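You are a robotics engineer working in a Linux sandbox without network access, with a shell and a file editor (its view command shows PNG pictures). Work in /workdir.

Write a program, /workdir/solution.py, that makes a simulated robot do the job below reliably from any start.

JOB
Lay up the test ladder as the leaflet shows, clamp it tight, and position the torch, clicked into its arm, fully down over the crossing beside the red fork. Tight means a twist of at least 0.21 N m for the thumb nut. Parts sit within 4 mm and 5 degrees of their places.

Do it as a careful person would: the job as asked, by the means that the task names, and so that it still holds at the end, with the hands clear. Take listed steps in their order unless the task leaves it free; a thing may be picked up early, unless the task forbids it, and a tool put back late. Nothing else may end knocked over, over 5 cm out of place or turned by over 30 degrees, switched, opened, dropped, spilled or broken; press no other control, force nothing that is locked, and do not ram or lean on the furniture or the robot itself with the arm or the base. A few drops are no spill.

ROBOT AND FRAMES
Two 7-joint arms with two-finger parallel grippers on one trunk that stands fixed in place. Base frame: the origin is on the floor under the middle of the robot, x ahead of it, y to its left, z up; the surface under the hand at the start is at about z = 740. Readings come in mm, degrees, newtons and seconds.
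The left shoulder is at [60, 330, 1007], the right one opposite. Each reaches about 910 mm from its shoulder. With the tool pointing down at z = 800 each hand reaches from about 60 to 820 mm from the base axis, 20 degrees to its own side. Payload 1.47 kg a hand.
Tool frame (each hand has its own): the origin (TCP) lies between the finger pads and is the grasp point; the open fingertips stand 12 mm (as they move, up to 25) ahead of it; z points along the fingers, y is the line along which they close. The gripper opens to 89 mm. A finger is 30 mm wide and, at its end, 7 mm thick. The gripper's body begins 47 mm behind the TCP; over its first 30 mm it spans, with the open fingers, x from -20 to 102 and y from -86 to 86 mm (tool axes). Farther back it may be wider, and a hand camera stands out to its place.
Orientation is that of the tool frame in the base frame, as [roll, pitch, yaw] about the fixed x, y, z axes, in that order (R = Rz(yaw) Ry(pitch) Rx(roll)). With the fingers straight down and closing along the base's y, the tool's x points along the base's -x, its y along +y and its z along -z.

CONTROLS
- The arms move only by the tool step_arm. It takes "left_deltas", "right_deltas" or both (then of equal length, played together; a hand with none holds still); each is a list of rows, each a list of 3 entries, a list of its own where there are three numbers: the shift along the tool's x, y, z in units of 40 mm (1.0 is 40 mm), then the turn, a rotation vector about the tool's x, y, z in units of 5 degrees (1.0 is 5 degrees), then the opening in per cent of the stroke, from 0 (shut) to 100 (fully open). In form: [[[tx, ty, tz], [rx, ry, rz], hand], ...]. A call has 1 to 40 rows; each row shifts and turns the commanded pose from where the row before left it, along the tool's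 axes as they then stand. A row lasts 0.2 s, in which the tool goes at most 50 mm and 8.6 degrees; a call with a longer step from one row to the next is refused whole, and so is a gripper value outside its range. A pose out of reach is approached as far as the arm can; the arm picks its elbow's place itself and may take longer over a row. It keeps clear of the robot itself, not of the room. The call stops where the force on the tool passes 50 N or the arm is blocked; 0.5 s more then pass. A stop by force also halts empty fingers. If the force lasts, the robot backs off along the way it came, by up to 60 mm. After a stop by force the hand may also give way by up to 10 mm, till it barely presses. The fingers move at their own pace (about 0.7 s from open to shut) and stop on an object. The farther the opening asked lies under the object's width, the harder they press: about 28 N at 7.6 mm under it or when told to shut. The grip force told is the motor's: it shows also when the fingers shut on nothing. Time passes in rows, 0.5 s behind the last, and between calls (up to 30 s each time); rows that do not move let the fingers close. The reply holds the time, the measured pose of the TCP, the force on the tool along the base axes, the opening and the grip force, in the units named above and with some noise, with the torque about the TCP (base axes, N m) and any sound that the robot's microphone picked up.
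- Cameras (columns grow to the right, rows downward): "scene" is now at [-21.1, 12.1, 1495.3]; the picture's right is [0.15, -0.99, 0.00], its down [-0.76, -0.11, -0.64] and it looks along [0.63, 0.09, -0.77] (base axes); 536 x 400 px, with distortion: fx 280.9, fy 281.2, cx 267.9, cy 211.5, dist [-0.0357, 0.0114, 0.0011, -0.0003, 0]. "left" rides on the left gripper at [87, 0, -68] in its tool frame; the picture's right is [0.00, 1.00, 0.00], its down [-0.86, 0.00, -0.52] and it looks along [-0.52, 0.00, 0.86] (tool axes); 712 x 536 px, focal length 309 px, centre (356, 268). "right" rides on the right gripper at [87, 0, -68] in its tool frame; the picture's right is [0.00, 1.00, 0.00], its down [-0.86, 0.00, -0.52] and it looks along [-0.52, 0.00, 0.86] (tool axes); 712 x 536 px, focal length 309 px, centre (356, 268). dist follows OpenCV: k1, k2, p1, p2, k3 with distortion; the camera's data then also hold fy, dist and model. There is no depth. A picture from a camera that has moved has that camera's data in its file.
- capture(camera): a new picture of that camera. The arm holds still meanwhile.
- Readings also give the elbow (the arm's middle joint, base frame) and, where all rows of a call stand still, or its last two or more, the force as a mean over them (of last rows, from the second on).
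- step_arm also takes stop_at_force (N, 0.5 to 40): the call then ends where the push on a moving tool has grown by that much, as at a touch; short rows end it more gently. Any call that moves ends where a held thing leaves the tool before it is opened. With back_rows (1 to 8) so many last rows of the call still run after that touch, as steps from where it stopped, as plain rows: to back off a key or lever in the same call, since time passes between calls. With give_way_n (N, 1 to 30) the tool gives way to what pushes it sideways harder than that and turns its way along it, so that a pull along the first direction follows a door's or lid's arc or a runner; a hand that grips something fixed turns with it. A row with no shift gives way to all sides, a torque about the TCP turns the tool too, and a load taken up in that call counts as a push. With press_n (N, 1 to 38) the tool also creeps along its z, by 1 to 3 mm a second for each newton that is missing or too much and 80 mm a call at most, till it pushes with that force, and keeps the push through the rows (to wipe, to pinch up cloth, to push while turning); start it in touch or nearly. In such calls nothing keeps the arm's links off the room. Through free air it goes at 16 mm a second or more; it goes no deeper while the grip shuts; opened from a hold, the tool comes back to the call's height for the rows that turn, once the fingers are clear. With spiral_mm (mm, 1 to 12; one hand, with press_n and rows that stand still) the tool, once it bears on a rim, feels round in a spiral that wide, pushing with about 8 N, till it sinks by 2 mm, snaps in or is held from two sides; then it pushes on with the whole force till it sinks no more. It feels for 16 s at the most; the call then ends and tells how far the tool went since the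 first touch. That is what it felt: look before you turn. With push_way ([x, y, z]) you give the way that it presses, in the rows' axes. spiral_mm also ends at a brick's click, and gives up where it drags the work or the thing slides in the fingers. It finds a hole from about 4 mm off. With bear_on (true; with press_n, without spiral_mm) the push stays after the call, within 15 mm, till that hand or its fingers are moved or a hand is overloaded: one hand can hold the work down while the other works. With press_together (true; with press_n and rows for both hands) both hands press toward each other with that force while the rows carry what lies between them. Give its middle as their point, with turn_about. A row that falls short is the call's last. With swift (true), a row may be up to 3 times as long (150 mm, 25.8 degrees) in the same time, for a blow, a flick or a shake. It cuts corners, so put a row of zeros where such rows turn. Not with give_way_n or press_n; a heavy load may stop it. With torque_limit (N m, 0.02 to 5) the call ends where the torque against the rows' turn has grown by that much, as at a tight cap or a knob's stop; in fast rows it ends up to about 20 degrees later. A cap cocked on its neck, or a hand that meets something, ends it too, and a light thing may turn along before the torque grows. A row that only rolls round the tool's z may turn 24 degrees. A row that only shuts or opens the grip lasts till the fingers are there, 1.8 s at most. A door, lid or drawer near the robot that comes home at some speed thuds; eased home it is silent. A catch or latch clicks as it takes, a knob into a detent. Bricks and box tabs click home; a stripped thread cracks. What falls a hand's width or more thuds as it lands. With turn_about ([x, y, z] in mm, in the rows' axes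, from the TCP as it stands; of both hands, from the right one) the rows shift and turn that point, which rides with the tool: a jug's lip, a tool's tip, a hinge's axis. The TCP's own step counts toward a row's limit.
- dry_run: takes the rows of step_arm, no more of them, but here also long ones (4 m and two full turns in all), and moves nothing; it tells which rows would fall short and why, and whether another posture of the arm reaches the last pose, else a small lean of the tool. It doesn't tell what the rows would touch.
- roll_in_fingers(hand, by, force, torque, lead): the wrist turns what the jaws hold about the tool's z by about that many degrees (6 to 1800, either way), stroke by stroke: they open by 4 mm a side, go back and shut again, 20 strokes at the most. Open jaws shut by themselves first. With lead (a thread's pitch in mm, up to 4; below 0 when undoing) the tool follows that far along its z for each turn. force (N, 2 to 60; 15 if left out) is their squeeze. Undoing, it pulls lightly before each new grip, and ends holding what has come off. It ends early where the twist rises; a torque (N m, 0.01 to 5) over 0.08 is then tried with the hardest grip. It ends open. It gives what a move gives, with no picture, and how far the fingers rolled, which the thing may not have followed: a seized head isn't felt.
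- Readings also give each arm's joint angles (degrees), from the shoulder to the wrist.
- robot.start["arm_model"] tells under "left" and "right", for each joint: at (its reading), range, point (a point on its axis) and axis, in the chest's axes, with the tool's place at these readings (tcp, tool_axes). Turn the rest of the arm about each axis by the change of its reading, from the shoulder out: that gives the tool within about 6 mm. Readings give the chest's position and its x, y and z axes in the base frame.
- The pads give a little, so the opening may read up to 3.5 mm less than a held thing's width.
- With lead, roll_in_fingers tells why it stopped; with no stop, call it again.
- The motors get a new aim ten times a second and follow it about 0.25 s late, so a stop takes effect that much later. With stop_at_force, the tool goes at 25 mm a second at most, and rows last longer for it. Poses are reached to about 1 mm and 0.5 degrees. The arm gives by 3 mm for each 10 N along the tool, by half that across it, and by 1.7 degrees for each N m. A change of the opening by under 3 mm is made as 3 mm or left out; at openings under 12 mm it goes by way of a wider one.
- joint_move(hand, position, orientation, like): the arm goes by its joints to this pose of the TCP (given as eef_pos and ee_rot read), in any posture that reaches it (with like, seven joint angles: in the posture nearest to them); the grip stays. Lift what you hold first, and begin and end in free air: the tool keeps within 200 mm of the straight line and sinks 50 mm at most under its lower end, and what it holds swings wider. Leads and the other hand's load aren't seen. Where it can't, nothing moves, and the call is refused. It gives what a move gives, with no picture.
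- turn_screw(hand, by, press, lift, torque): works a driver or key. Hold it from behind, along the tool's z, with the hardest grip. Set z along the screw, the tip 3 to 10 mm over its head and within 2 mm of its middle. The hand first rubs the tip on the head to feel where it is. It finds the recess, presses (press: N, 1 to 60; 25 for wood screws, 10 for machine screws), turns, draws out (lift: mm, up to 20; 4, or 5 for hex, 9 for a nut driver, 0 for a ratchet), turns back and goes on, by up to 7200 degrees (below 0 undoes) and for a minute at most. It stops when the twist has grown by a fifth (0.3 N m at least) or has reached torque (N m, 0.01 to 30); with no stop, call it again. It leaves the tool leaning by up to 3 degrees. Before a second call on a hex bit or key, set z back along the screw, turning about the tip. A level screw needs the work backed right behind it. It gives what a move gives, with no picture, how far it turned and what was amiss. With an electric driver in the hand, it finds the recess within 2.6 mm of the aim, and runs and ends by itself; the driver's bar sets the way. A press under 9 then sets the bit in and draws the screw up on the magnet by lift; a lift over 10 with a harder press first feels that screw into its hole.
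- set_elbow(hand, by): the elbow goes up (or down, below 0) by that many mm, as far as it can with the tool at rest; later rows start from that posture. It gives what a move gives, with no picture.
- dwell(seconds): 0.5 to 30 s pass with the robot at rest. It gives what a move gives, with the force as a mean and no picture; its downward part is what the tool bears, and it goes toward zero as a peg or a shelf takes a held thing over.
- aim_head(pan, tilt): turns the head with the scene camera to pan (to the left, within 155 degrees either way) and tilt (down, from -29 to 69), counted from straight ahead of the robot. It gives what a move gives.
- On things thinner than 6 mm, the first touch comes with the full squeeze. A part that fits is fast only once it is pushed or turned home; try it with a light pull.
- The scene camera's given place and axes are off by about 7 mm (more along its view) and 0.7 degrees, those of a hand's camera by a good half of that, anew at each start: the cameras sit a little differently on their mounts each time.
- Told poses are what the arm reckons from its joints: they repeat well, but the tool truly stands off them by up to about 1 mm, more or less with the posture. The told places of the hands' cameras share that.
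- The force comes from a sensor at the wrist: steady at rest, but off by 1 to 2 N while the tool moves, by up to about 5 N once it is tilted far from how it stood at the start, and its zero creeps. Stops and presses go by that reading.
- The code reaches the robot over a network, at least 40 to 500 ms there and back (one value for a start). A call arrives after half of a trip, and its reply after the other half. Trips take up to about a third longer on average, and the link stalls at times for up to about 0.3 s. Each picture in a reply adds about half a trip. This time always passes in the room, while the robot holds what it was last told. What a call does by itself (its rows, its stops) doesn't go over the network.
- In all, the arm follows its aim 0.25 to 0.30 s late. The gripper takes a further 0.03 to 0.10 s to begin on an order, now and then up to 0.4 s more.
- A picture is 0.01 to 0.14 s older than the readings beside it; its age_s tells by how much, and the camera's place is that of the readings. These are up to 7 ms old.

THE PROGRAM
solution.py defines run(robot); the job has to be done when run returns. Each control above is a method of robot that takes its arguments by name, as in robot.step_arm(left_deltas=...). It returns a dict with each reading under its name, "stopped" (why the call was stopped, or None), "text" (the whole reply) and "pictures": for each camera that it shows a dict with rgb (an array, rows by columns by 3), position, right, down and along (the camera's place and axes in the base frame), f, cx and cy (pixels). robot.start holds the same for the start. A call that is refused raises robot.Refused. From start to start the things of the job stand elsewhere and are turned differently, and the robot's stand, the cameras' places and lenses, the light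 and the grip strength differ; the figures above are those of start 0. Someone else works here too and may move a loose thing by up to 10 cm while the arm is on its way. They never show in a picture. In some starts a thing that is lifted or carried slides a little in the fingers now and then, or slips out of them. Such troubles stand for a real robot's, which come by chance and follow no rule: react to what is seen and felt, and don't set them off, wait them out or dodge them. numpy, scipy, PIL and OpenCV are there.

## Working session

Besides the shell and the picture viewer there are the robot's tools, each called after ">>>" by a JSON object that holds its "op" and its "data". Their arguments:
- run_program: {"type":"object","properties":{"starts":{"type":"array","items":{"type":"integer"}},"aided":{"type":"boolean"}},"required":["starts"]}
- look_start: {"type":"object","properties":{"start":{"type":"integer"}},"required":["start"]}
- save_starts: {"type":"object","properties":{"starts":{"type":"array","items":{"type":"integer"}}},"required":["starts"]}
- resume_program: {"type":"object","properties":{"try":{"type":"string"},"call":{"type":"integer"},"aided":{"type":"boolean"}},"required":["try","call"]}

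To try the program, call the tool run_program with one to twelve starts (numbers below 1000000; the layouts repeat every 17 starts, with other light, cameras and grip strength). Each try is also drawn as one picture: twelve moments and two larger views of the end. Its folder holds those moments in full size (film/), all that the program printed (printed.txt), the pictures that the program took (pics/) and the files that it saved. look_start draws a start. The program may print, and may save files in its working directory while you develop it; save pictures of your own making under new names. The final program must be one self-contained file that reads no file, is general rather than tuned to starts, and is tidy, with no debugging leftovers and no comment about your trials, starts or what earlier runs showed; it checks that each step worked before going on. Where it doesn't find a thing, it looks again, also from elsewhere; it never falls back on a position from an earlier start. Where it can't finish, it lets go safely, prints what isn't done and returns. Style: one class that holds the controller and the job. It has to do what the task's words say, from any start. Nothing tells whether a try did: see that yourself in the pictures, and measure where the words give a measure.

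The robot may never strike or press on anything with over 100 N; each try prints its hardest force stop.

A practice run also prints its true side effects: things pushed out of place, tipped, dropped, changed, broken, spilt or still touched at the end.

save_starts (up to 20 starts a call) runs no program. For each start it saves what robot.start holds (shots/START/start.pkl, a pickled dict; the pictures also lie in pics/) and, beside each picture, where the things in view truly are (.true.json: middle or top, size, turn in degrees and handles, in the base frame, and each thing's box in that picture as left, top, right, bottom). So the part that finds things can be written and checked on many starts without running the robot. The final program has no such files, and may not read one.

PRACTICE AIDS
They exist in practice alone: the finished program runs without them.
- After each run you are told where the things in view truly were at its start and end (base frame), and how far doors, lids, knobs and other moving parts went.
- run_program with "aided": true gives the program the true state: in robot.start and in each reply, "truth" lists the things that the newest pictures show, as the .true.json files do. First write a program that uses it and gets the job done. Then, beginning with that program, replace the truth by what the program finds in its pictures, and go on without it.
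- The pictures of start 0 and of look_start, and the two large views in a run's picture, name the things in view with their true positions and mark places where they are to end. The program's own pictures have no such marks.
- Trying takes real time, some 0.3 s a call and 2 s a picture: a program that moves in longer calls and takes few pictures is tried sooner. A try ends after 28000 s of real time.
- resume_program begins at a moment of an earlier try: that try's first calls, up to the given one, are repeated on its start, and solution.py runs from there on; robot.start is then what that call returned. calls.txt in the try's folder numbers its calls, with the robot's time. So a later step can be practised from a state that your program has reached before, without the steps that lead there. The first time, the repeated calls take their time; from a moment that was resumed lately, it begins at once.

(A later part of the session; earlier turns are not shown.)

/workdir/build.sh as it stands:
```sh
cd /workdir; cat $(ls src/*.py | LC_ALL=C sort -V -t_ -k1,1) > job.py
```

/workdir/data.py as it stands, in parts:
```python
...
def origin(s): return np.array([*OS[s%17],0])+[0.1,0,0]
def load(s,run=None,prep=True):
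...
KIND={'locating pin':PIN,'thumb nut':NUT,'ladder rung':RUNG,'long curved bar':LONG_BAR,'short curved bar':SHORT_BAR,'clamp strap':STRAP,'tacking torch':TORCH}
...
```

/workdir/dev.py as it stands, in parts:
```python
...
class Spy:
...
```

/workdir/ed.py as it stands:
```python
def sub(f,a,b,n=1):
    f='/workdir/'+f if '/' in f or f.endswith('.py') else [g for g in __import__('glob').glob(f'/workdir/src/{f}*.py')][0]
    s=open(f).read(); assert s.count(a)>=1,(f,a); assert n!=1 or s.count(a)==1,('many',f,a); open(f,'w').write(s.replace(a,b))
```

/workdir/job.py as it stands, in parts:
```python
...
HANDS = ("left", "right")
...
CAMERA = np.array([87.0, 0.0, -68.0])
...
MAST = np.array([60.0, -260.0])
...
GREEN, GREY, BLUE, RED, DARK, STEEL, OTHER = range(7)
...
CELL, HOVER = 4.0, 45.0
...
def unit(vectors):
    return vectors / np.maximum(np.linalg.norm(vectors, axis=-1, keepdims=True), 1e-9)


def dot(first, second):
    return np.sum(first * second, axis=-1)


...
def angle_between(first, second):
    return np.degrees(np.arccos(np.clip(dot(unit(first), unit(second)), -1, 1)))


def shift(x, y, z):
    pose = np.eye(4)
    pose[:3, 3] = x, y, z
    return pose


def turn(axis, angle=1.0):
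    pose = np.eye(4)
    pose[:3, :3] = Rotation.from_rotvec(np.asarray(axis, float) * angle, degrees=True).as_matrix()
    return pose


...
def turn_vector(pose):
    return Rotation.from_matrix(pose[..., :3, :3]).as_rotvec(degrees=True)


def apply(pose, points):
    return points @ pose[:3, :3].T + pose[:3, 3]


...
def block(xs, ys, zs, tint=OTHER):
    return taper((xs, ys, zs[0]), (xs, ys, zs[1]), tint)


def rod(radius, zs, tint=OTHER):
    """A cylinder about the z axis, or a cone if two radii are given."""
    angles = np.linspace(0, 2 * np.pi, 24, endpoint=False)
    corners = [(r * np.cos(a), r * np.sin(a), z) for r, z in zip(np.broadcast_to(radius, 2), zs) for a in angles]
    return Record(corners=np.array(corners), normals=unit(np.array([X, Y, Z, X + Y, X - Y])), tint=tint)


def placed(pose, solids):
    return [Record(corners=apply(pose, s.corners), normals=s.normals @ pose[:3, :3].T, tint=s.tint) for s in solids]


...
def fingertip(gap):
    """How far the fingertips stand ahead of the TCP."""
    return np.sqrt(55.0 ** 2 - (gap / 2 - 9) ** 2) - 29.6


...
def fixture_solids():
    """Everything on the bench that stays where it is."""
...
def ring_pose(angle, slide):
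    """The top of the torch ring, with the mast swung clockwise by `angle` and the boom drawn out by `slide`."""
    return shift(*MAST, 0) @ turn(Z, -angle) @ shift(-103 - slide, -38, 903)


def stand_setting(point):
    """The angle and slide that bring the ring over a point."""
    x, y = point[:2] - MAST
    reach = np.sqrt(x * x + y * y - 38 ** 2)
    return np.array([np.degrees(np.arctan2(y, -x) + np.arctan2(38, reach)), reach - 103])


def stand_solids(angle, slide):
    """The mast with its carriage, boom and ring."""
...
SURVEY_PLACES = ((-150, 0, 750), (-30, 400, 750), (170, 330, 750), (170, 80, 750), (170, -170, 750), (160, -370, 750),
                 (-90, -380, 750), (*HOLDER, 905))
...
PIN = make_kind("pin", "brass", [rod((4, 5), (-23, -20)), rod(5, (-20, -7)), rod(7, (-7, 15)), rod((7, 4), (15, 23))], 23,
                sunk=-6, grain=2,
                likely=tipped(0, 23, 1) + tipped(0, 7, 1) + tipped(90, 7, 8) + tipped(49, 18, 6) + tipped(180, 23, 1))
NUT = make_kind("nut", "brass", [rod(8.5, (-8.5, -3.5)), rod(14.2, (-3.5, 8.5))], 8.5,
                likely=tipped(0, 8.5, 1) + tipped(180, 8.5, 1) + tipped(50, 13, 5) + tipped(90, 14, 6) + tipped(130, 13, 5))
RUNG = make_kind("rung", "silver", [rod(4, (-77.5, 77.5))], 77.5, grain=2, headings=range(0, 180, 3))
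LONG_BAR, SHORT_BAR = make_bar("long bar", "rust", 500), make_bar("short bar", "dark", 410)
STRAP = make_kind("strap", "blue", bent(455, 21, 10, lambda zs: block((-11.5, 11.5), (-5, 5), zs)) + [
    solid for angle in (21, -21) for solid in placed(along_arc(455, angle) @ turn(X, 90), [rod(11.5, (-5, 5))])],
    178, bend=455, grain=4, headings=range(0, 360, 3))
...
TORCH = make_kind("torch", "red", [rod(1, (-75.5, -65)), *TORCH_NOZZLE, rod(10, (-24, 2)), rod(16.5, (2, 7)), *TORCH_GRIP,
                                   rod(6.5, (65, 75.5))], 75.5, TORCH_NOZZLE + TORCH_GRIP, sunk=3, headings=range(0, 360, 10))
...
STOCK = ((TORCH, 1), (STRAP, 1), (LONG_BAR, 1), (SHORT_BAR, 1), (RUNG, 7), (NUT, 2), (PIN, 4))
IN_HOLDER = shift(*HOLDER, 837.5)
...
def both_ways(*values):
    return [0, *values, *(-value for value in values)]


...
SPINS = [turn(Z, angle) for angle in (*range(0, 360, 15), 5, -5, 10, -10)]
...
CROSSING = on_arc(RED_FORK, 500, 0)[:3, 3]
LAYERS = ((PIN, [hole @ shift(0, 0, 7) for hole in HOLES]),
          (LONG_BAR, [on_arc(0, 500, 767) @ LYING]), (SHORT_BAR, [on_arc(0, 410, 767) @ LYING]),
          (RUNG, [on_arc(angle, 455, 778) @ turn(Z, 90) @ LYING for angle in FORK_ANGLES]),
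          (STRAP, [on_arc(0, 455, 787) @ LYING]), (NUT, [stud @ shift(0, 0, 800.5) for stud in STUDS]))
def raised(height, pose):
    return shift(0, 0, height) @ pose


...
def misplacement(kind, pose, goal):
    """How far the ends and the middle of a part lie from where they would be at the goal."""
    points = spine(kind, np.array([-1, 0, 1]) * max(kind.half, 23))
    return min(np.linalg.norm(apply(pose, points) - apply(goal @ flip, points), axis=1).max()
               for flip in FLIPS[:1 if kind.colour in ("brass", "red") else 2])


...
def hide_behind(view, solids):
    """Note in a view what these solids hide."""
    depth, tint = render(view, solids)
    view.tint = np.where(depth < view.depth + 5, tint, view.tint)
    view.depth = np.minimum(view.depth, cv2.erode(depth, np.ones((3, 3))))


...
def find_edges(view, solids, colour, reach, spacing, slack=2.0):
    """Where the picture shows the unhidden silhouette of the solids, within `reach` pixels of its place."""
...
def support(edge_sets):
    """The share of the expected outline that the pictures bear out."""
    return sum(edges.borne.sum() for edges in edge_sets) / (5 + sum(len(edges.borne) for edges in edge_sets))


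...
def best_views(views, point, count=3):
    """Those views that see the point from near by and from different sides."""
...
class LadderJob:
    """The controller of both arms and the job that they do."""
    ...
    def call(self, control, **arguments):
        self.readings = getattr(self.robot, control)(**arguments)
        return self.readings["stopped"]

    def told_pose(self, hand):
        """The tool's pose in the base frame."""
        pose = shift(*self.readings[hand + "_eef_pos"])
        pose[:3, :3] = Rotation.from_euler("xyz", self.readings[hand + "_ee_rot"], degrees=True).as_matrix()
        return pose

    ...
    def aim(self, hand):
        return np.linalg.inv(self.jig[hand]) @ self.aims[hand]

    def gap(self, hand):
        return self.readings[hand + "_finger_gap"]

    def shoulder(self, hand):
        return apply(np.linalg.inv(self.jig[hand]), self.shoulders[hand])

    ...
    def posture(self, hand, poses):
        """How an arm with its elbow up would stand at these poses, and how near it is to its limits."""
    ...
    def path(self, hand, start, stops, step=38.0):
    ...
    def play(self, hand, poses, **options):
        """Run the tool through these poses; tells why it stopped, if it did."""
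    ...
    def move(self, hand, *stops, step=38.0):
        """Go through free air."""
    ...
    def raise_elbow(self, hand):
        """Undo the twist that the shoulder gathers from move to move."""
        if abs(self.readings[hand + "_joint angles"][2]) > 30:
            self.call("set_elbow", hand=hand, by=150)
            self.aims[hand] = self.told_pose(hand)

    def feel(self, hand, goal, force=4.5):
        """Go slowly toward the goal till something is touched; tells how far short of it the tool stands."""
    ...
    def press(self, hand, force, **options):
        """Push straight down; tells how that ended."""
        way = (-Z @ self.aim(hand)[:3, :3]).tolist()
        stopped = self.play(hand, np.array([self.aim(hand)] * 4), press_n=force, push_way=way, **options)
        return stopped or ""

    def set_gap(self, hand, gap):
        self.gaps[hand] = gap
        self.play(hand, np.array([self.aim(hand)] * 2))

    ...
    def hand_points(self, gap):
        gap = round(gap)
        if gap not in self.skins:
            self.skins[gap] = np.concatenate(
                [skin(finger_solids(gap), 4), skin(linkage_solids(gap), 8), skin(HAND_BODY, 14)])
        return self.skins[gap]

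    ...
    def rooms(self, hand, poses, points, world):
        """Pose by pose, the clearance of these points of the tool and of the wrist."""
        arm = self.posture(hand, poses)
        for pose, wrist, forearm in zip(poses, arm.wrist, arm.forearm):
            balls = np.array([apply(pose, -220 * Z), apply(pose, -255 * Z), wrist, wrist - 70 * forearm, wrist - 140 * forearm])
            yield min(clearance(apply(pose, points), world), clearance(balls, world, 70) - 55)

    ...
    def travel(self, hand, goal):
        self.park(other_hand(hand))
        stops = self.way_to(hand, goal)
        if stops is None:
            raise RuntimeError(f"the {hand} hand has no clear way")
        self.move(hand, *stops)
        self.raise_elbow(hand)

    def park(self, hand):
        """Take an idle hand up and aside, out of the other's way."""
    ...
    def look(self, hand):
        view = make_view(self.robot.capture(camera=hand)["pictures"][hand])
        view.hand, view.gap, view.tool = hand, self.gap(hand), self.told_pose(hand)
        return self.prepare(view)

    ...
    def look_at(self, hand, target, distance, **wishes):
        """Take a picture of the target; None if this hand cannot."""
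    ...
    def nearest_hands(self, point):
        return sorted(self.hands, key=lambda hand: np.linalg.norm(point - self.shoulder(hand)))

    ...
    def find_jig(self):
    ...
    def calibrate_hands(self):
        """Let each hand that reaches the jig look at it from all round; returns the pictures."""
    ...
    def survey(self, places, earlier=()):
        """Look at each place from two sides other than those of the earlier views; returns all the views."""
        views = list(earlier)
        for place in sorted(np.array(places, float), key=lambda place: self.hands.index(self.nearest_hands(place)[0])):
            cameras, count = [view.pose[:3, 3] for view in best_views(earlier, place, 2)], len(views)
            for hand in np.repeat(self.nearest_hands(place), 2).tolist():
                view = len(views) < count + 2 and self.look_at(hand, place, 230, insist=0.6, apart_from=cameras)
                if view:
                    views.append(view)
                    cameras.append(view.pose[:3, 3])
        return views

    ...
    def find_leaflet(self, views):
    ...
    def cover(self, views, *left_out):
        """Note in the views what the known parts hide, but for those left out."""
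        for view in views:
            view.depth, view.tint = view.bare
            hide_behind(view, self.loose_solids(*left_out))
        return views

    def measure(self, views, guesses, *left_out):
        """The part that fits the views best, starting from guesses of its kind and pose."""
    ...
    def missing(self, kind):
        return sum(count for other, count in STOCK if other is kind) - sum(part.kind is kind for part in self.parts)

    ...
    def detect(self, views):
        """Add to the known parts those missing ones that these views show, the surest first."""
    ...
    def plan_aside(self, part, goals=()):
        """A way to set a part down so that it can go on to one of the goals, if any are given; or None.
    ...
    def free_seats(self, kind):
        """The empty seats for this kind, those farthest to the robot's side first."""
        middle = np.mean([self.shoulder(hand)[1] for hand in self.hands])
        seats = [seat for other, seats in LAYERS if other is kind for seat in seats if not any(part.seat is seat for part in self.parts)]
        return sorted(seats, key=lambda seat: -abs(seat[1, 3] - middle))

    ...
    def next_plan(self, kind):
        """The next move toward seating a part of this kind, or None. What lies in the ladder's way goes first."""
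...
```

View /workdir/v/a.png

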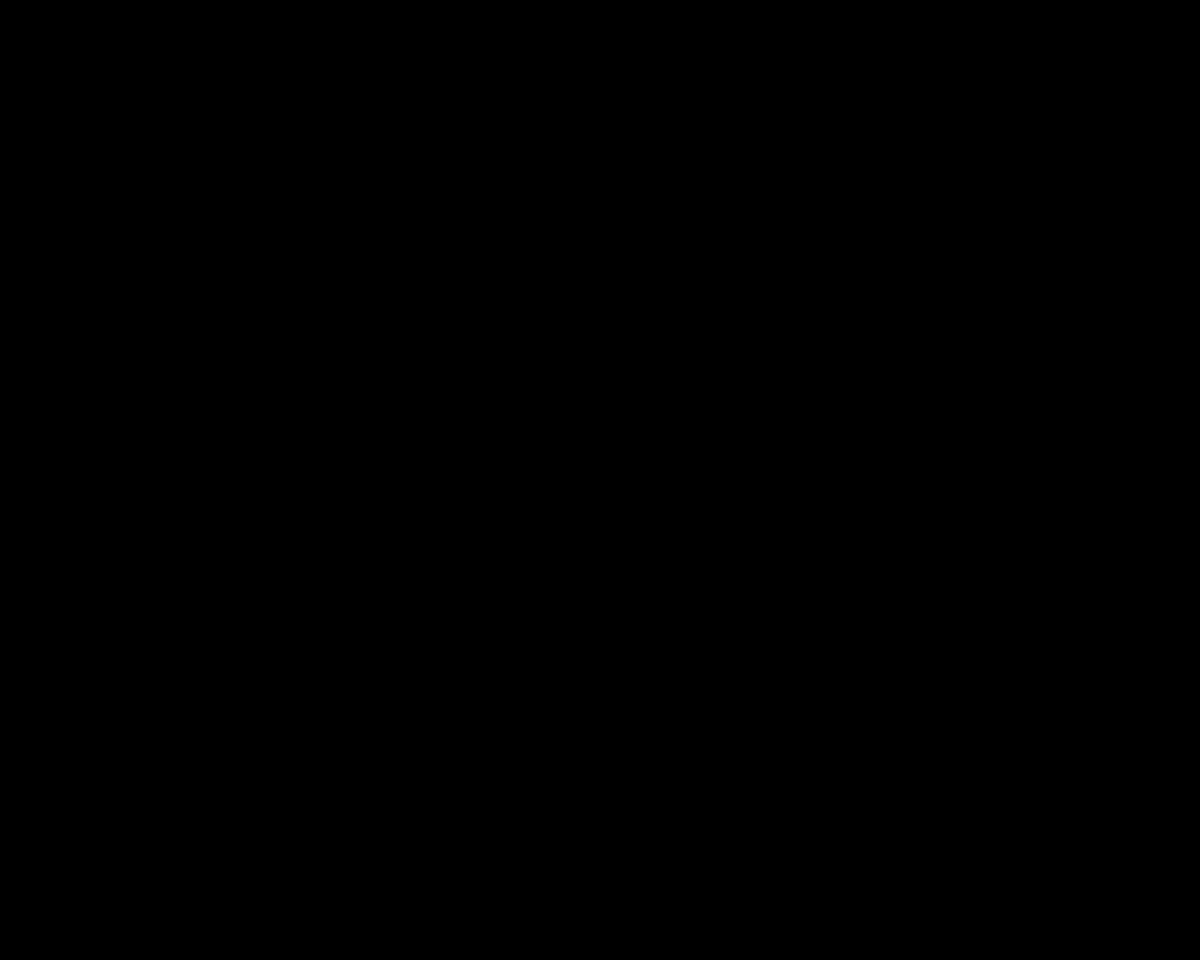

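```bash
cd /workdir; cat > /tmp/a.py <<'E'
import sys; sys.path.insert(0,'/workdir')
from data import *
for s in range(17):
    seen={}
    for f in glob.glob(f'shots/{s}/**/*.true.json',recursive=True)+glob.glob(f'shots/{s+17}/**/*.true.json',recursive=True):
        d=json.load(open(f)); L=d['things'] if isinstance(d,dict) else d
        for t in L:
            if t['name'] not in KIND and t['name']!='leaflet' and 'centre' in t:
                c=(np.array(t['centre'])-origin(s)).round(1)
                if abs(c[1])<500: seen[t['name']]=(c.tolist(),t.get('size'))
            if t['name']=='tacking torch': seen['torch']=(np.array(t['centre'])-origin(s)).round(1).tolist()
    print(s,seen)
E
python3 /tmp/a.py | cut -c1-420; ls runs/012_start10 runs/012_start10/pics runs/013_start10/pics| head -40
```

```text
0 {}
1 {}
2 {}
3 {}
4 {}
5 {}
6 {}
7 {}
8 {}
9 {}
10 {'torch': [140.9, -150.0, 837.0]}
11 {}
12 {}
13 {}
14 {}
15 {}
16 {}
runs/012_start10:
calls.txt
film
film.png
pics
printed.txt
solution.py

runs/012_start10/pics:
285_scene.json
285_scene.png
306_scene.json
306_scene.png
308_scene.json
308_scene.png
310_scene.json
310_scene.png
322_right.json
322_right.png
331_right.json
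331_right.png
333_right.json
333_right.png
335_left.json
335_left.png
339_left.json
339_left.png

runs/013_start10/pics:
353_left.json
353_left.png
355_left.json
355_left.png
357_left.json
357_left.png
359_left.json
359_left.png
361_left.json
361_left.png
363_left.json
```

```bash
cd /workdir; cat > /tmp/a.py <<'E'
import sys; sys.path.insert(0,'/workdir')
from data import *
for s in range(17):
    d=pickle.load(open(f'ds/{s}.pkl','rb')); seen={}
    for v in d['views']:
        L=v['truth']['things'] if isinstance(v['truth'],dict) else (v['truth'] or [])
        for t in L:
            if t['name'] not in KIND and t['name']!='leaflet' or t['name']=='tacking torch':
                c=(np.array(t['centre'])-origin(s)).round(1)
                if abs(c[1])<500: seen[t['name']]=(c.tolist(),t.get('size'))
    print(s,{h:d['jig'][h][:3,3].round(1).tolist() for h in d['hands']},seen)
E
python3 /tmp/a.py | cut -c1-420; cat runs/012_start10/printed.txt | tail -30 | cut -c1-250
```

```text
0 {'left': [595.4, 81.6, 0.0], 'right': [595.9, 81.2, 0.9]} {}
1 {'right': [395.1, -221.0, 0.5], 'left': [397.2, -220.2, 1.4]} {'tacking torch': ([140.9, -151.0, 837.0], [33.0, 33.0, 151.0])}
2 {'left': [549.8, 129.2, 0.0], 'right': [546.8, 131.2, 0.0]} {'tacking torch': ([140.9, -150.0, 837.0], [33.0, 33.0, 151.0])}
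3 {'left': [496.2, 579.7, 0.3]} {'tacking torch': ([140.9, -151.0, 837.0], [33.0, 33.0, 151.0]), 'jig mast': ([60.9, -263.0, 848.0], None), 'jig arm': ([69.9, -299.0, 892.0], None), 'jig carriage': ([60.9, -284.0, 897.0], None)}
4 {'left': [494.2, 130.4, 0.5], 'right': [495.5, 130.6, 0.3]} {}
5 {'left': [445.1, 129.3, 0.1], 'right': [445.9, 129.4, 0.7]} {}
6 {'left': [543.8, 179.1, 0.3], 'right': [543.5, 179.7, -0.8]} {'tacking torch': ([140.9, -150.0, 837.0], [33.0, 33.0, 151.0])}
7 {'left': [444.6, 130.8, 0.6], 'right': [444.7, 131.9, -0.2]} {'tacking torch': ([140.9, -150.0, 837.0], [33.0, 33.0, 151.0])}
8 {'left': [496.6, 29.0, 0.0], 'right': [497.8, 27.8, 1.7]} {'tacking torch': ([140.9, -150.0, 837.0], [33.0, 33.0, 151.0])}
9 {'left': [445.4, 530.4, 0.0]} {}
10 {'left': [495.5, 130.5, -0.0], 'right': [495.6, 128.4, 1.1]} {}
11 {'left': [595.5, 130.8, 0.9], 'right': [594.2, 131.3, -0.1]} {'tacking torch': ([140.9, -151.0, 837.0], [33.0, 33.0, 151.0]), 'jig mast': ([60.9, -263.0, 848.0], None), 'jig carriage': ([60.9, -284.0, 897.0], None)}
12 {'left': [544.5, 29.0, 0.3], 'right': [543.6, 27.6, 1.0]} {}
13 {'left': [444.8, 128.7, 0.1], 'right': [446.1, 126.0, 0.2]} {'tacking torch': ([209.9, 14.0, 756.0], [33.0, 33.0, 151.0])}
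14 {'left': [546.1, 228.0, 0.4], 'right': [545.0, 228.6, 0.7]} {'tacking torch': ([140.9, -151.0, 837.0], [33.0, 33.0, 151.0]), 'jig mast': ([60.9, -263.0, 848.0], None)}
15 {'left': [598.4, 77.9, 0.4], 'right': [594.9, 77.1, -0.9]} {'tacking torch': ([139.9, -33.0, 774.0], [33.0, 33.0, 151.0])}
16 {'left': [447.6, 330.3, 0.4], 'right': [445.8, 329.9, 0.6]} {'tacking torch': ([140.9, -150.0, 837.0], [33.0, 33.0, 151.0]), 'jig mast': ([60.9, -262.0, 848.0], None), 'jig carriage': ([60.9, -283.0, 897.0], None), 'jig arm': ([69.9, -298.0, 892.0], None)}
grip r [ -43.4 -298.7  909.6] e [-0.4 -0.7  0.6] F [-2.9, -1.7, 2.1] T [0.03, -0.04, 0.02] gap 38.0 27.5  stops so far:1, the hardest at 50 N
a-3 r [ -44.6 -293.3  909.6] e [ 0.2 -0.7  0.6] F [-0.8, -2.0, 0.9] T [-0.22, 0.0, 0.09] gap 38.0 27.6  stops so far:1, the hardest at 50 N
a-10 r [ -47.8 -280.   909.7] e [ 0.2 -0.5  0.7] F [-0.3, -3.2, 1.6] T [-0.15, 0.05, -0.08] gap 38.0 28.1  stops so far:1, the hardest at 50 N
a-30 r [ -47.5 -241.8  909.6] e [ 0.7 -0.4  0.6] F [-1.4, -3.7, 1.6] T [0.31, -0.21, -0.11] gap 38.0 27.4  stops so far:1, the hardest at 50 N
a-50 r [ -34.8 -205.7  909.8] e [ 0.5 -0.2  0.8] F [-0.3, -2.4, 0.7] T [0.05, -0.13, -0.03] gap 38.0 27.6  stops so far:1, the hardest at 50 N
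a-70 r [ -10.8 -176.9  909.6] e [ 0.1 -0.7  0.6] F [1.0, -1.3, 0.9] T [-0.06, 0.08, 0.01] gap 38.0 27.5  stops so far:1, the hardest at 50 N
a-80 r [   4.6 -165.9  909.6] e [-0.1 -0.7  0.6] F [-1.6, -2.0, 2.2] T [-0.07, 0.39, -0.06] gap 38.0 27.4  stops so far:1, the hardest at 50 N
a-85 r [  12.8 -161.5  909.8] e [-0.4 -0.8  0.8] F [-1.2, -0.7, 0.6] T [0.03, 0.11, 0.01] gap 38.0 27.6  stops so far:1, the hardest at 50 N
a-88 r [  18.3 -158.9  909.7] e [-0.1 -0.5  0.7] F [-1.4, -0.8, 0.6] T [0.03, 0.0, 0.07] gap 38.0 27.9  stops so far:1, the hardest at 50 N
a-90 r [  21.8 -157.4  909.6] e [-0.2 -0.4  0.6] F [-2.1, 0.3, 0.7] T [0.1, -0.49, -0.02] gap 38.0 27.8  stops so far:1, the hardest at 50 N
a-92 r [  25.6 -156.2  909.8] e [-0.  -0.5  0.8] F [-1.1, 0.3, 0.8] T [0.04, -0.29, -0.08] gap 38.0 27.7  stops so far:1, the hardest at 50 N
a-90 r [  22.2 -157.6  909.5] e [ 0.2 -0.6  0.5] F [-0.6, -0.2, 1.6] T [0.07, 0.02, -0.09] gap 38.0 28.3  stops so far:1, the hardest at 50 N
d2 r [  22.1 -157.4  909.4] e [ 0.1 -2.4  0.4] F [0.9, -3.0, 1.2] T [-0.02, 0.35, 0.02] gap 38.0 28.3  stops so far:1, the hardest at 50 N
d5 r [  22.6 -154.7  909.6] e [ 0.6 -2.7  0.6] F [-0.9, -4.2, 0.7] T [-0.02, -0.47, -0.13] gap 38.0 27.8  stops so far:1, the hardest at 50 N
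d20 r [  22.6 -140.1  909.2] e [ 0.6 -3.1  0.2] F [-0.5, -4.4, 0.8] T [0.01, -0.44, -0.12] gap 38.0 28.3  stops so far:1, the hardest at 50 N
d40 r [  22.2 -116.7  909.3] e [0.2 0.3 0.3] F [-0.7, -4.4, 0.9] T [-0.06, -0.16, -0.17] gap 38.0 27.7  stops so far:1, the hardest at 50 N
d55 r [  22.  -102.2  909.2] e [ 0.  -0.2  0.2] F [-0.7, -4.5, 1.6] T [-0.04, -0.08, -0.13] gap 38.0 27.4  stops so far:1, the hardest at 50 N
d59 r [ 21.7 -98.2 909.1] e [-0.3 -0.2  0.1] F [-1.0, -4.7, 1.5] T [0.01, -0.09, -0.14] gap 38.0 28.4  stops so far:1, the hardest at 50 N
d62 r [ 21.9 -95.2 909.3] e [-0.1 -0.2  0.3] F [1.0, -4.4, 0.5] T [0.0, -0.15, -0.05] gap 38.0 27.6  stops so far:1, the hardest at 50 N
d65 r [ 21.8 -92.  909.2] e [-0.2  0.   0.2] F [0.3, -4.2, 1.0] T [-0.03, 0.0, -0.09] gap 38.0 28.0  stops so far:1, the hardest at 50 N
d62 r [ 20.8 -92.  909.1] e [-1.2  3.   0.1] F [-1.5, -1.2, 0.6] T [-0.03, 0.37, 0.01] gap 38.0 27.5  stops so far:1, the hardest at 50 N
torch r [ 139.9 -148.6  895. ] e [ 0.4 -0.4  0. ] F [-0.2, -0.3, 0.8] T [0.03, -0.03, 0.02] gap 28.8 27.6  stops so far:1, the hardest at 50 N
up r [ 139.7 -148.7  931.3] e [ 0.2 -0.5  1.3] F [-0.4, -0.5, -1.5] T [0.05, -0.06, 0.02] gap 28.8 27.8  stops so far:1, the hardest at 50 N
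up r [ 139.8 -148.9 1001.1] e [ 0.3 -0.7  1.1] F [0.0, -0.4, -1.9] T [0.05, 0.0, 0.03] gap 28.8 27.6  stops so far:1, the hardest at 50 N
z1010 r [  20.2  -95.9 1026.7] e [ 0.6 -0.5 16.7] F [-0.4, -0.6, -1.3] T [0.08, -0.07, 0.03] gap 28.8 28.0 stopped in row 9 (right hand): the force on the tool changed by as much as was asked; the  stops so far:1, the hardest at 50 N
```

```bash
cd /workdir; cat > src/e_survey.py <<'E'

    def survey(self, places, earlier=()):
        """Look at each place from two sides other than those of the earlier views; returns all the views."""
        views = list(earlier)
        for place in sorted(np.array(places, float), key=lambda place: self.hands.index(self.nearest_hands(place)[0])):
            cameras, count = [view.pose[:3, 3] for view in best_views(earlier, place, 2)], len(views)
            for hand in np.repeat(self.nearest_hands(place), 2).tolist():
                view = len(views) < count + 2 and self.look_at(hand, place, 230, insist=0.6, apart_from=cameras)
                if view:
                    views.append(view)
                    cameras.append(view.pose[:3, 3])
        return views

    def look_across(self, hand, part, tool):
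        """A near picture of a part along the line on which the tool closes, to go with the one from the tool."""
        centre, across = part.pose[:3, 3], unit(tool[:3, 1] * (1, 1, 0))
        across *= np.copysign(0.7, dot(across, centre - self.shoulder(hand)))
        return self.look_at(hand, centre, 150 + part.kind.half / 2, direction=across - Z, insist=0.8,
                            apart_from=[apply(tool, CAMERA - HOVER * Z)])
E
cat > src/f_track.py <<'E'

    def forget(self, part):
        self.parts = [other for other in self.parts if other is not part]

    def note_seats(self):
        """Note for each part the seat in which it lies, if any."""
        for part in self.parts:
            seats = [seat for kind, seats in LAYERS if kind is part.kind for seat in seats]
            heights = (0, 3, 6, 7.5) if part.kind is NUT else (0,)
            part.seat = next((seat for seat, height in product(seats, heights)
                              if misplacement(part.kind, part.pose, raised(height, seat)) < TOLERANCE), None)

    def confirm(self, part, views):
        """Measure a part anew. If the views, above all the last, don't show it near its place, it counts as missing."""
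        views = self.cover([view for view in views if view], part)
        found = self.measure(views, [(part.kind, part.pose)], part)
        edges = find_edges(views[-1], placed(found.pose, part.kind.shown), part.kind.colour, 5, 3, 4.0)
        if found.score < 0.5 or (len(edges.borne) > 15 and support([edges]) < 0.25):
            self.forget(part)
            self.clues.append(part.pose[:3, 3])
            return False
        part.pose = found.pose
        self.note_seats()
        return True

    def complete(self):
        return not any(self.missing(kind) for kind, _ in STOCK)

    def search_near(self):
        """Look for missing parts where they were last known to be."""
        clues, self.clues, views = [(x, y, min(z, 790)) for x, y, z in self.clues], [], []
        for _ in range(2):
            if clues and not self.complete():
                views = self.survey(clues, views)
                self.detect(views)

    def search_bench(self, kind):
        """Go over the bench, ever more closely, till all parts of this kind are found."""
        for places in (SURVEY_PLACES, *(FURTHER_PLACES[k:k + 6] for k in range(0, len(FURTHER_PLACES), 6))):
            self.detect(self.survey(places))
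            if not self.missing(kind):
                return
        raise RuntimeError(f"a {kind.name} was not found")

    def inspect(self):
        """Check that all that was laid up still lies in its seat."""
        views = self.survey(LADDER_PLACES)
        for part in [part for part in self.parts if part.seat is not None]:
            self.confirm(part, best_views(views, part.pose[:3, 3], 6)[::-1] or views)
E
cat > src/h_handle.py <<'E'

    # ------------------------------------------------------------ handling

    def holds(self, hand, width):
        return width - 4.5 < self.gap(hand) < width + 2.5

    def let_go(self, hand, gap):
        """Open the fingers and draw them back."""
        self.load = None
        self.set_gap(hand, gap)
        self.feel(hand, raised(1.5, self.aim(hand)) @ shift(0, 0, -HOVER), 10)

    def hover(self, hand, stance):
        self.gaps[hand] = stance.gap
        self.travel(hand, raised(1.5, stance.tool) @ shift(0, 0, -HOVER))

    def grip(self, hand, stance, width):
        """Go in from hovering and shut the fingers on something of this width."""
        if self.feel(hand, stance.tool) < 3.5:
            self.set_gap(hand, 0)
        if self.gaps[hand] or not self.holds(hand, width):
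            self.failures.append((hand, stance.tool))
            self.let_go(hand, stance.gap)
            raise RuntimeError("a grip missed")

    def approach(self, plan):
        """Measure the part from close by and hover over it; returns the plan made anew, or None."""
        hand, part = plan.hand, plan.part
        views = [self.look_across(hand, part, plan.pick.tool)]
        self.hover(hand, plan.pick)
        if not self.confirm(part, views + [self.look(hand)]):
            return None
        plan = self.plan(part, plan.goal, plan.final, [hand])
        if plan:
            self.hover(hand, plan.pick)
        return plan

    def take(self, plan):
        hand, part = plan.hand, plan.part
        self.grip(hand, plan.pick, part.kind.width)
        held = plan.held.copy()
        held[[0, 2], 3] = apply(np.linalg.inv(self.pose(hand)), part.pose[:3, 3])[[0, 2]]
        self.forget(part)
        self.load = Record(part=part, kind=part.kind, held=held, plan=plan)
        if self.feel(hand, raised(plan.pick.lift, self.aim(hand)), 15) > 4:
            self.failures.append((hand, plan.pick.tool))
            raise RuntimeError(f"a {part.kind.name} is stuck")

    def lower(self, hand, stance, tool):
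        """Carry the load over a place and lower it; tells how far over the place it came to bear."""
        self.travel(hand, raised(stance.lift, tool))
        return self.feel(hand, raised(-1, tool)) - 1

    def set_down(self, hand, gap):
        part = self.load.part
        part.pose = self.pose(hand) @ self.load.held
        self.parts.append(part)
        self.let_go(hand, gap)

    def ease_in(self, hand, kind, tool):
        """Help a part that bears on the rim of its seat to find its way in; tells how far over the tool's goal it is."""
        if kind.width == 2 * kind.half or kind.colour in ("brass", "red"):
            self.press(hand, 9, spiral_mm=5)
        else:
            axes = (tool @ self.load.held)[:3, :3]
            for lengthwise, sideways in ((4, 0), (-4, 0), (0, 3), (0, -3), (8, 0), (-8, 0)):
                offset = lengthwise * axes[:, 2] + sideways * np.cross(Z, axes[:, 2])
                height = self.pose(hand)[2, 3] - tool[2, 3] + 4
                self.move(hand, raised(4, self.aim(hand)), raised(height, shift(*offset) @ tool))
                if self.feel(hand, shift(*offset) @ tool) < 3:
                    break
        return self.pose(hand)[2, 3] - tool[2, 3]

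    def deliver(self, plan):
        """Bring the load to its goal."""
        hand, kind = plan.hand, plan.part.kind
        tool = plan.put.tool @ plan.held @ np.linalg.inv(self.load.held)
        height = self.lower(hand, plan.put, tool)
        if plan.final and height > 2.5:
            height = self.ease_in(hand, kind, tool)
        if plan.final and height > 3.5:
            self.failures.append((hand, plan.put.tool))
            self.feel(hand, raised(plan.put.lift, self.aim(hand)), 15)
            raise RuntimeError(f"a {kind.name} would not go into its seat")
        if plan.final and kind is TORCH:
            self.click_home(hand)
        self.set_down(hand, plan.put.gap)

    def carry_out(self, plan):
        """Move a part as planned, and see where it has come to lie."""
        plan = self.approach(plan)
        if plan:
            self.take(plan)
            self.deliver(plan)
            if plan.part.kind is not TORCH:
                plan.part.pose = plan.goal
            self.check(plan.hand, plan.part)

    def check(self, hand, part):
        """Measure a part that the hand has just left."""
        self.confirm(part, [self.look(hand), self.look_across(hand, part, self.pose(hand) @ shift(0, 0, HOVER))])

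    def recover(self):
        """After a setback: put back what is held, or note where it was lost."""
        for hand in HANDS:
            self.aims[hand] = self.told_pose(hand)
        if self.load:
            plan, part = self.load.plan, self.load.part
            if self.holds(plan.hand, part.kind.width):
                self.lower(plan.hand, plan.pick, plan.pick.tool)
                self.set_down(plan.hand, plan.pick.gap)
                self.check(plan.hand, part)
            else:
                self.clues.append(apply(self.pose(plan.hand), self.load.held[:3, 3]))
                self.inspected = None
                self.let_go(plan.hand, plan.pick.gap)

    # ------------------------------------------------------------ clamping

    def tighten(self, nut):
        """Screw down a nut that sits on its stud."""
        world, best = self.world(nut), None
        pose = shift(*nut.seat[:2, 3], nut.pose[2, 3])
        for hand, spin in product(self.hands, SPINS):
            tool = pose @ spin @ NUT.grips[0]
            strokes = np.array([raised(height, tool) @ turn(Z, angle) for height, angle in product((0, HOVER), range(-60, 61, 15))])
            cost = (60 * self.posture(hand, strokes).strain.max() + 5 * (hand in self.parked)
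                    - min(self.rooms(hand, strokes, apply(shift(0, 0, -12), self.hand_points(NUT.gaps[0])), world)))
            if not best or cost < best.cost:
                best = Record(cost=cost, hand=hand, tool=tool, gap=NUT.gaps[0])
        hand, stopped = best.hand, None
        self.hover(hand, best)
        self.grip(hand, best, NUT.width)
        while not stopped and self.pose(hand)[2, 3] > best.tool[2, 3] - 11:
            stopped = self.call("roll_in_fingers", hand=hand, by=1800, lead=THREAD_PITCH, torque=NUT_TORQUE)
        self.aims[hand] = self.told_pose(hand)
        nut.pose = raised(self.pose(hand)[2, 3] - best.tool[2, 3], pose)
        self.let_go(hand, NUT.gaps[0])
        self.check(hand, nut)
        if "twist" not in (stopped or "") or nut.seat is None or nut.pose[2, 3] > nut.seat[2, 3] + 3:
            raise RuntimeError("a nut did not come tight")
        self.tight.append(nut.seat)

    # ------------------------------------------------------------ the torch and its stand

    def note_stand(self, setting):
        self.setting, self.stand = setting, stand_solids(*setting, self.sunk)

    def drag(self, setting, width, height):
        """Swing the mast and slide the boom by what is `width` wide at `height` over the ring."""
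        before, best, points = self.setting, None, self.hand_points(width + 17)
        count = int(max(abs(setting - before) / (3, 6))) + 2
        rings = np.array([ring_pose(*between, self.sunk) for between in np.linspace(before, setting, count)])
        torch = [part for part in self.parts if part.kind is TORCH and self.sunk]
        worlds = []
        for end in (setting, before):
            self.note_stand(end)
            worlds.append(self.world(*torch))
        for hand, flip, lean in product(self.hands, (0, 180), both_ways(15, 30)):
            tools = rings @ shift(0, 0, height) @ turn(Y, 180 + lean) @ turn(Z, flip) @ shift(0, 0, 6 - fingertip(width))
            arm = self.posture(hand, np.concatenate([tools, tools @ shift(0, 0, -HOVER)]))
            room = min(min(self.rooms(hand, [tool], points, world)) for tool, world in zip(tools[[-1, None, 0][::2], None], worlds))
            cost = 60 * arm.strain.max() + 0.3 * abs(lean) + 99 * (room < 2 or np.ptp(arm.roll) > 180)
            if not best or cost < best.cost:
                best = Record(cost=cost, hand=hand, tool=tools[0], tools=tools, gap=width + 17)
        hand = best.hand
        self.hover(hand, best)
        self.grip(hand, best, width)
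        stopped = self.play(hand, np.array([*best.tools[1:], best.tools[-1]]))
        self.note_stand(stand_setting((self.pose(hand) @ np.linalg.inv(best.tool) @ rings[0])[:3, 3]))
        for part in torch:
            part.pose = shift(*ring_pose(*self.setting)[:2, 3], part.pose[2, 3])
        self.let_go(hand, best.gap)
        if stopped:
            raise RuntimeError(f"the stand would not move: {stopped}")
        return hand

    def find_ring(self):
        """Measure how the stand is set."""
        self.survey([ring_pose(*self.setting, self.sunk)[:3, 3]])

    def set_stand(self, setting):
        for _ in range(4):
            self.find_ring()
            if np.linalg.norm((ring_pose(*setting) - ring_pose(*self.setting))[:3, 3]) < 2:
                return
            self.drag(setting, RING_WIDTH, -12)
        raise RuntimeError("the stand could not be set")

    def click_home(self, hand):
        """Press the torch into its ring till it clicks, and the carriage down to its stop."""
        top, clicked = self.pose(hand)[2, 3], False
        for force in (7, 12, 18, 25, 25):
            self.press(hand, force)
            clicked |= "snap" in str(self.readings.get("heard"))
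        self.feel(hand, raised(2, self.aim(hand)))
        self.sunk = CARRIAGE_TRAVEL
        self.note_stand(self.setting)
        self.clicked = clicked
E
cat > src/i_job.py <<'E'

    # ------------------------------------------------------------ the job

    def take_stock(self):
        """Find the jig, calibrate the cameras on it, and find the parts."""
        for hand in HANDS:
            self.raise_elbow(hand)
        self.find_jig()
        self.parts = [Record(kind=TORCH, pose=IN_HOLDER, seat=None, score=0.0)]
        views = self.survey(SURVEY_PLACES, self.calibrate_hands())
        self.parts = []
        self.find_leaflet(views)
        self.detect(views)

    def advance(self, kind):
        """Make one move toward seating the parts of this kind."""
        if self.missing(kind) and not any(part.kind is kind and part.seat is None for part in self.parts):
            return self.search_bench(kind)
        plan = self.next_plan(kind)
        if not plan:
            raise RuntimeError(f"no {kind.name} can be moved")
        self.carry_out(plan)

    def mount_torch(self):
        torch = next((part for part in self.parts if part.kind is TORCH), None)
        if not torch:
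            return self.search_bench(TORCH)
        self.set_stand(stand_setting(CROSSING))
        goal = raised(-2, ring_pose(*self.setting, self.sunk))
        plan = self.plan(torch, goal, True) or self.plan_aside(torch, [goal])
        if not plan:
            raise RuntimeError("the torch cannot be moved")
        self.carry_out(plan)

    def step(self):
        """Do the next thing that the job needs; False if there is none."""
        self.search_near()
        kind = next((kind for kind, _ in LAYERS if self.free_seats(kind)), None)
        slack = [part for part in self.parts if part.kind is NUT and not any(part.seat is seat for seat in self.tight)]
        if kind in (STRAP, NUT) and self.inspected is not kind:
            self.inspect()
            self.inspected = kind
        elif kind:
            self.advance(kind)
        elif slack:
            self.tighten(slack[0])
        elif not self.clicked:
            self.mount_torch()
        else:
            return False
        return True

    def run(self):
        self.take_stock()
        setbacks = 0
        for _ in range(120):
            try:
                if not self.step():
                    break
            except (RuntimeError, self.robot.Refused) as trouble:
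                print("Setback:", trouble)
                setbacks += 1
                self.recover()
                if setbacks > 8:
                    break
        for hand in HANDS:
            self.park(hand)


def run(robot):
    LadderJob(robot).run()
E
python3 - <<'E'
from ed import sub
sub('a1','''def ring_pose(angle, slide):
    """The top of the torch ring, with the mast swung clockwise by `angle` and the boom drawn out by `slide`."""
    return shift(*MAST, 0) @ turn(Z, -angle) @ shift(-103 - slide, -38, 903)''','''def ring_pose(angle, slide, sunk=0.0):
    """The top of the torch ring: the mast is swung clockwise, the boom drawn out and the carriage lowered by this much."""
    return shift(*MAST, 0) @ turn(Z, -angle) @ shift(-103 - slide, -38, 903 - sunk)''')
sub('a1','''def stand_solids(angle, slide):
    """The mast with its carriage, boom and ring."""
    solids = [block((-14, 14), (-14, 14), (787, 946), STEEL), block((-18, 18), (-18, 18), (820, 828), DARK),
              block((-17, 17), (-17, 17), (946, 951), DARK), block((-20, 20), (-53, 19), (868, 914), RED)]
    solids += placed(shift(0, -38, 0), [rod(11, (914, 950), DARK)])
    solids += placed(shift(-slide, -38, 0), [block((-86, 126), (-10, 10), (881, 901), STEEL),
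                                             block((126, 132), (-13, 13), (878, 904), DARK)])
    solids += placed(shift(-103 - slide, -38, 0), [rod(19, (879, 903), DARK)])
''','''def stand_solids(angle, slide, sunk=0.0):
    """The mast with its carriage, boom and ring."""
    solids = [block((-14, 14), (-14, 14), (787, 946), STEEL), block((-18, 18), (-18, 18), (820, 828), DARK),
              block((-17, 17), (-17, 17), (946, 951), DARK)]
    solids += placed(shift(0, -38, -sunk), [block((-20, 20), (-15, 57), (868, 914), RED), rod(11, (914, 950), DARK)])
    solids += placed(shift(-slide, -38, -sunk), [block((-86, 126), (-10, 10), (881, 901), STEEL),
                                                 block((126, 132), (-13, 13), (878, 904), DARK)])
    solids += placed(shift(-103 - slide, -38, -sunk), [rod(RING_WIDTH / 2, (879, 903), DARK)])
''')
sub('a1','''GREEN, GREY,''','''RING_WIDTH, CARRIAGE_TRAVEL = 38.0, 40.0
THREAD_PITCH, NUT_TORQUE = 1.25, 0.3
TOLERANCE = 4.0
GREEN, GREY,''')
sub('a1','''FURTHER_PLACES = [(x, y, 750) for x in (-120, 30, 200) for y in (-560, -400, -240, -70, 90, 250, 410, 570)]''','''LADDER_PLACES = ((-35, 95, 775), (-35, -95, 775))
FURTHER_PLACES = [(x, y, 750) for y in (90, -70, 250, -240, 410, -400, 570, -560) for x in (-120, 30, 200)]''')
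sub('c_','''        self.fixtures, self.stand = fixture_solids(), stand_solids(0, 0)
''','''        self.fixtures, self.stand = fixture_solids(), stand_solids(0, 0)
        self.setting, self.sunk, self.clicked = np.zeros(2), 0.0, False
        self.clues, self.tight, self.inspected = [], [], None
''')
sub('f_find','''                            hide_behind(view, placed(part.pose, part.kind.solids))
''','''                            hide_behind(view, placed(part.pose, part.kind.solids))
        self.note_seats()
''')
sub('g_','''        if final and kind is NUT:
            grip_costs[angle_between(kind.grips[:, :3, 2], -Z) > 1] = np.inf
''','')
sub('g_','''        grip_costs = kind.grip_costs.copy()
''','')
sub('g_','''extra = grip_costs + 8''','''extra = kind.grip_costs + 8''')
sub('h_','''if kind.width == 2 * kind.half or kind.colour in ("brass", "red"):''','''if kind in (PIN, NUT, TORCH):''')
sub('h_','''room = min(min(self.rooms(hand, [tool], points, world)) for tool, world in zip(tools[[-1, None, 0][::2], None], worlds))''','''room = min(min(self.rooms(hand, tool, points, world)) for tool, world in zip(tools[[-1, 0], None], worlds))''')
E
cat ed.py; python3 - <<'E'
import sys; sys.path.insert(0,'/workdir')
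import os; os.system('sh build.sh')
from job import *
print(NUT.grips[0].round(1), NUT.grip_costs[0], len(NUT.grips))
try: print(NUT in (PIN,NUT))
except Exception as e: print('ERR',e)
E
```

```text
def sub(f,a,b,n=1):
    f='/workdir/'+f if '/' in f or f.endswith('.py') else [g for g in __import__('glob').glob(f'/workdir/src/{f}*.py')][0]
    s=open(f).read(); assert s.count(a)>=1,(f,a); assert n!=1 or s.count(a)==1,('many',f,a); open(f,'w').write(s.replace(a,b))
[[-1.   0.   0.  -0. ]
 [ 0.   1.   0.   0. ]
 [-0.   0.  -1.  21.6]
 [ 0.   0.   0.   1. ]] 0.0 138
True
```

```bash
cd /workdir; cat > devjob.py <<'E'
"""Development subclass: logs everything, keeps states for resuming."""
from dev import *
import os, gc
KN={k.name:k for k,_ in STOCK}
TN={'locating pin':PIN,'thumb nut':NUT,'ladder rung':RUNG,'long curved bar':LONG_BAR,'short curved bar':SHORT_BAR,'clamp strap':STRAP,'tacking torch':TORCH}
SEATS=[s for _,ss in LAYERS for s in ss]
def R(a,n=1): return np.round(np.asarray(a,float),n).tolist()
def mid(kind,pose):
    q=kind.points; return apply(pose,(q.min(0)+q.max(0))/2)
def P(part): return f"{part.kind.name}{R(part.pose[:3,3],0)}z{R(part.pose[:3,2],2)}{'S' if part.seat is not None else ''}"
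def show(p):
    if not p: return 'None'
    f=lambda q:f"t{angle_between(q.tool[:3,2],-Z):.0f} g{q.gap:.0f} c{q.cost:.0f}"
    return f"{P(p.part)}{'' if p.final else ' ASIDE'}->{R(p.goal[:3,3],0)} {p.hand[0]} C{p.cost:.0f} [{f(p.pick)}] [{f(p.put)} d{(p.put.tool@p.held)[2,3]-p.goal[2,3]:.0f}]"
SKIP=('robot','fixtures','skins','parts','tight','inspected','load','found','spy','meta')
def state(J):
    d={k:v for k,v in vars(J).items() if k not in SKIP}
    d['readings']={k:v for k,v in J.readings.items() if k not in('pictures','truth')}
    idx=lambda s:next((i for i,t in enumerate(SEATS) if t is s),None)
    d['_parts']=[({k:v for k,v in vars(p).items() if k not in('kind','seat')},p.kind.name,idx(p.seat)) for p in J.parts]
    d['_tight']=[idx(s) for s in J.tight]; d['_inspected']=getattr(J.inspected,'name',None)
    return d
def restore(J,d):
    vars(J).update({k:v for k,v in d.items() if k[0]!='_'})
    J.parts=[Record(**r,kind=KN[n],seat=None if i is None else SEATS[i]) for r,n,i in d['_parts']]
    J.tight=[SEATS[i] for i in d['_tight']]; J.inspected=KN.get(d['_inspected'])
def records(run):
    out=[]
    with open(f'/workdir/runs/{run}/meta.pkl','rb') as f:
        while True:
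            try: out.append(pickle.load(f))
            except (EOFError,pickle.UnpicklingError): return out
class DevJob(LadderJob):
    resumed=False
    def __init__(self,spy):
        self.spy=spy; self.meta=open('meta.pkl','wb'); super().__init__(spy)
        self.keep('start',{k:v for k,v in spy.start.items() if k!='pictures'})
    def keep(self,what,d): pickle.dump((what,self.spy.n,d),self.meta); self.meta.flush()
    def log(self,*a): self.spy.log(*a)
    def true(self,kind,pose,hand=None):
        T=self.spy.truth; L=T['things'] if isinstance(T,dict) else (T or [])
        inv=np.linalg.inv(self.jig[hand or self.spy.hand]); c=mid(kind,pose)
        C=[(apply(inv,np.array(t['centre'],float))-c,t) for t in L if TN.get(t['name']) is kind]
        if not C: return ''
        d,t=min(C,key=lambda x:np.linalg.norm(x[0])); return f"true-own {R(d)} tilt {t.get('tilt')} yaw {t.get('yaw')}"
    def look(self,hand):
        v=super().look(hand); self.spy.hand=hand; v.n=self.spy.n
        self.keep('view',dict(hand=hand,gap=v.gap,tool=v.tool,truth=self.spy.truth,load=self.load and (self.load.kind.name,self.load.held))); return v
    def calibrate(self,h,v,r):
        x=super().calibrate(h,v,r); self.log('cal',h,len(v),round(x,2),R(self.jig[h][:3,3]),R(turn_vector(self.jig[h]),2),R(self.mounts[h][:3,3]),R(turn_vector(self.mounts[h]),2)); return x
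    def take_stock(self):
        if not self.resumed: super().take_stock()
    def detect(self,views):
        old=list(self.parts); super().detect(views); self.found=None
        self.log('detect',len(views),'views:',*[P(p)+f'{p.score:.2f}' for p in self.parts if not any(p is o for o in old)],'missing',{k.name:self.missing(k) for k,_ in STOCK if self.missing(k)})
    def measure(self,views,guesses,*l):
        self.spy.last=super().measure(views,guesses,*l); return self.spy.last
    def confirm(self,part,views,*a,**k):
        before=part.pose; ok=super().confirm(part,views,*a,**k); f=self.spy.last
        self.log('confirm' if ok else 'NOT CONFIRMED',P(part),f'sc {f.score:.2f} moved {misplacement(part.kind,before,f.pose):.1f}',[v and v.n for v in views],self.true(part.kind,f.pose)); return ok
    def step(self):
        gc.collect(); self.keep('state',state(self)); self.log('STEP'); return super().step()
    def carry_out(self,plan):
        self.log('PLAN',show(plan)); return super().carry_out(plan)
    def take(self,plan):
        super().take(plan); self.log('took',show(plan),'gap',self.gap(plan.hand))
    def travel(self,hand,goal):
        super().travel(hand,goal)
        if self.load and self.spy.peek:
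            v=self.look(hand); L=self.load; self.log('in hand',self.true(L.kind,self.pose(hand)@L.held),'gap',self.gap(hand),'x',R(self.pose(hand)[:3,0],2))
    def lower(self,hand,*a):
        h=super().lower(hand,*a); self.log('lowered',round(h,1),'F',self.readings[hand+'_ft_force']); return h
    def ease_in(self,*a):
        h=super().ease_in(*a); self.log('EASED',h); return h
    def press(self,hand,force,**o):
        s=super().press(hand,force,**o); self.log('pressed',force,R(self.pose(hand)[:3,3]),self.readings[hand+'_ft_force']); return s
    def drag(self,*a):
        self.log('DRAG from',R(self.setting),*a); h=super().drag(*a); self.log('dragged',h,R(self.setting)); return h
    def tighten(self,nut):
        self.log('TIGHTEN',P(nut)); super().tighten(nut)
    def recover(self):
        self.log('SETBACK',traceback.format_exc(limit=-3)); super().recover()
def main(robot,resume=None,peek=True,cls=DevJob):
    spy=Spy(robot); spy.peek=peek; spy.hand='left'
    if resume:
        rec=records(resume[0]); spy.start=next(d for w,n,d in rec if w=='start'); spy.n=resume[1]
    J=cls(spy)
    if resume:
        restore(J,next(d for w,n,d in rec if w=='state' and n==resume[1])); J.resumed=True
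    try: J.run()
    except Exception:
        spy.log(traceback.format_exc()); print('CRASH',traceback.format_exc()[-300:])
    J.keep('state',state(J)); spy.log('END',[P(p) for p in J.parts if p.seat is None])
E
cat > solution.py <<'E'
import sys; sys.path.insert(0,'/workdir')
import devjob
def run(robot): devjob.main(robot)
E
sh build.sh; python3 -c "import devjob"; head -c 600 runs/022_start10/calls.txt; tail -2 runs/022_start10/calls.txt; tail -1 runs/022_start10/trace.txt | cut -c1-100; cp -r src /tmp/src_bak; free -m
```

```text
1 1.6 s set_elbow
2 8.6 s step_arm
3 9.8 s set_elbow
4 10.0 s dry_run
5 13.5 s step_arm
6 13.7 s capture
7 14.0 s dry_run
8 17.5 s step_arm
9 17.6 s capture
10 18.0 s dry_run
11 20.9 s step_arm
12 22.4 s set_elbow
13 22.6 s capture
14 22.9 s dry_run
15 24.8 s step_arm
16 25.0 s capture
17 25.4 s dry_run
18 29.5 s step_arm
19 29.7 s capture
20 39.4 s step_arm
21 40.7 s set_elbow
22 40.9 s dry_run
23 45.0 s step_arm
24 45.1 s capture
25 45.5 s dry_run
26 47.9 s step_arm
27 48.0 s capture
28 48.5 s dry_run
29 52.0 s step_arm
30 52.1 s capture
31 52.5 s dry_run
32 56.0 s step_arm
33 56.2 s capture81 119.9 s set_elbow
82 120.1 s capture
81 t=119.9 set_elbow {'hand': 'right', 'by': 150} [411.2, -265.4, 900.8] [179.4, 0.0, 120.1] [-0.3, 
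               total        used        free      shared  buff/cache   available
Mem:            3984         341        3425          13         440        3643
Swap:              0           0           0
```

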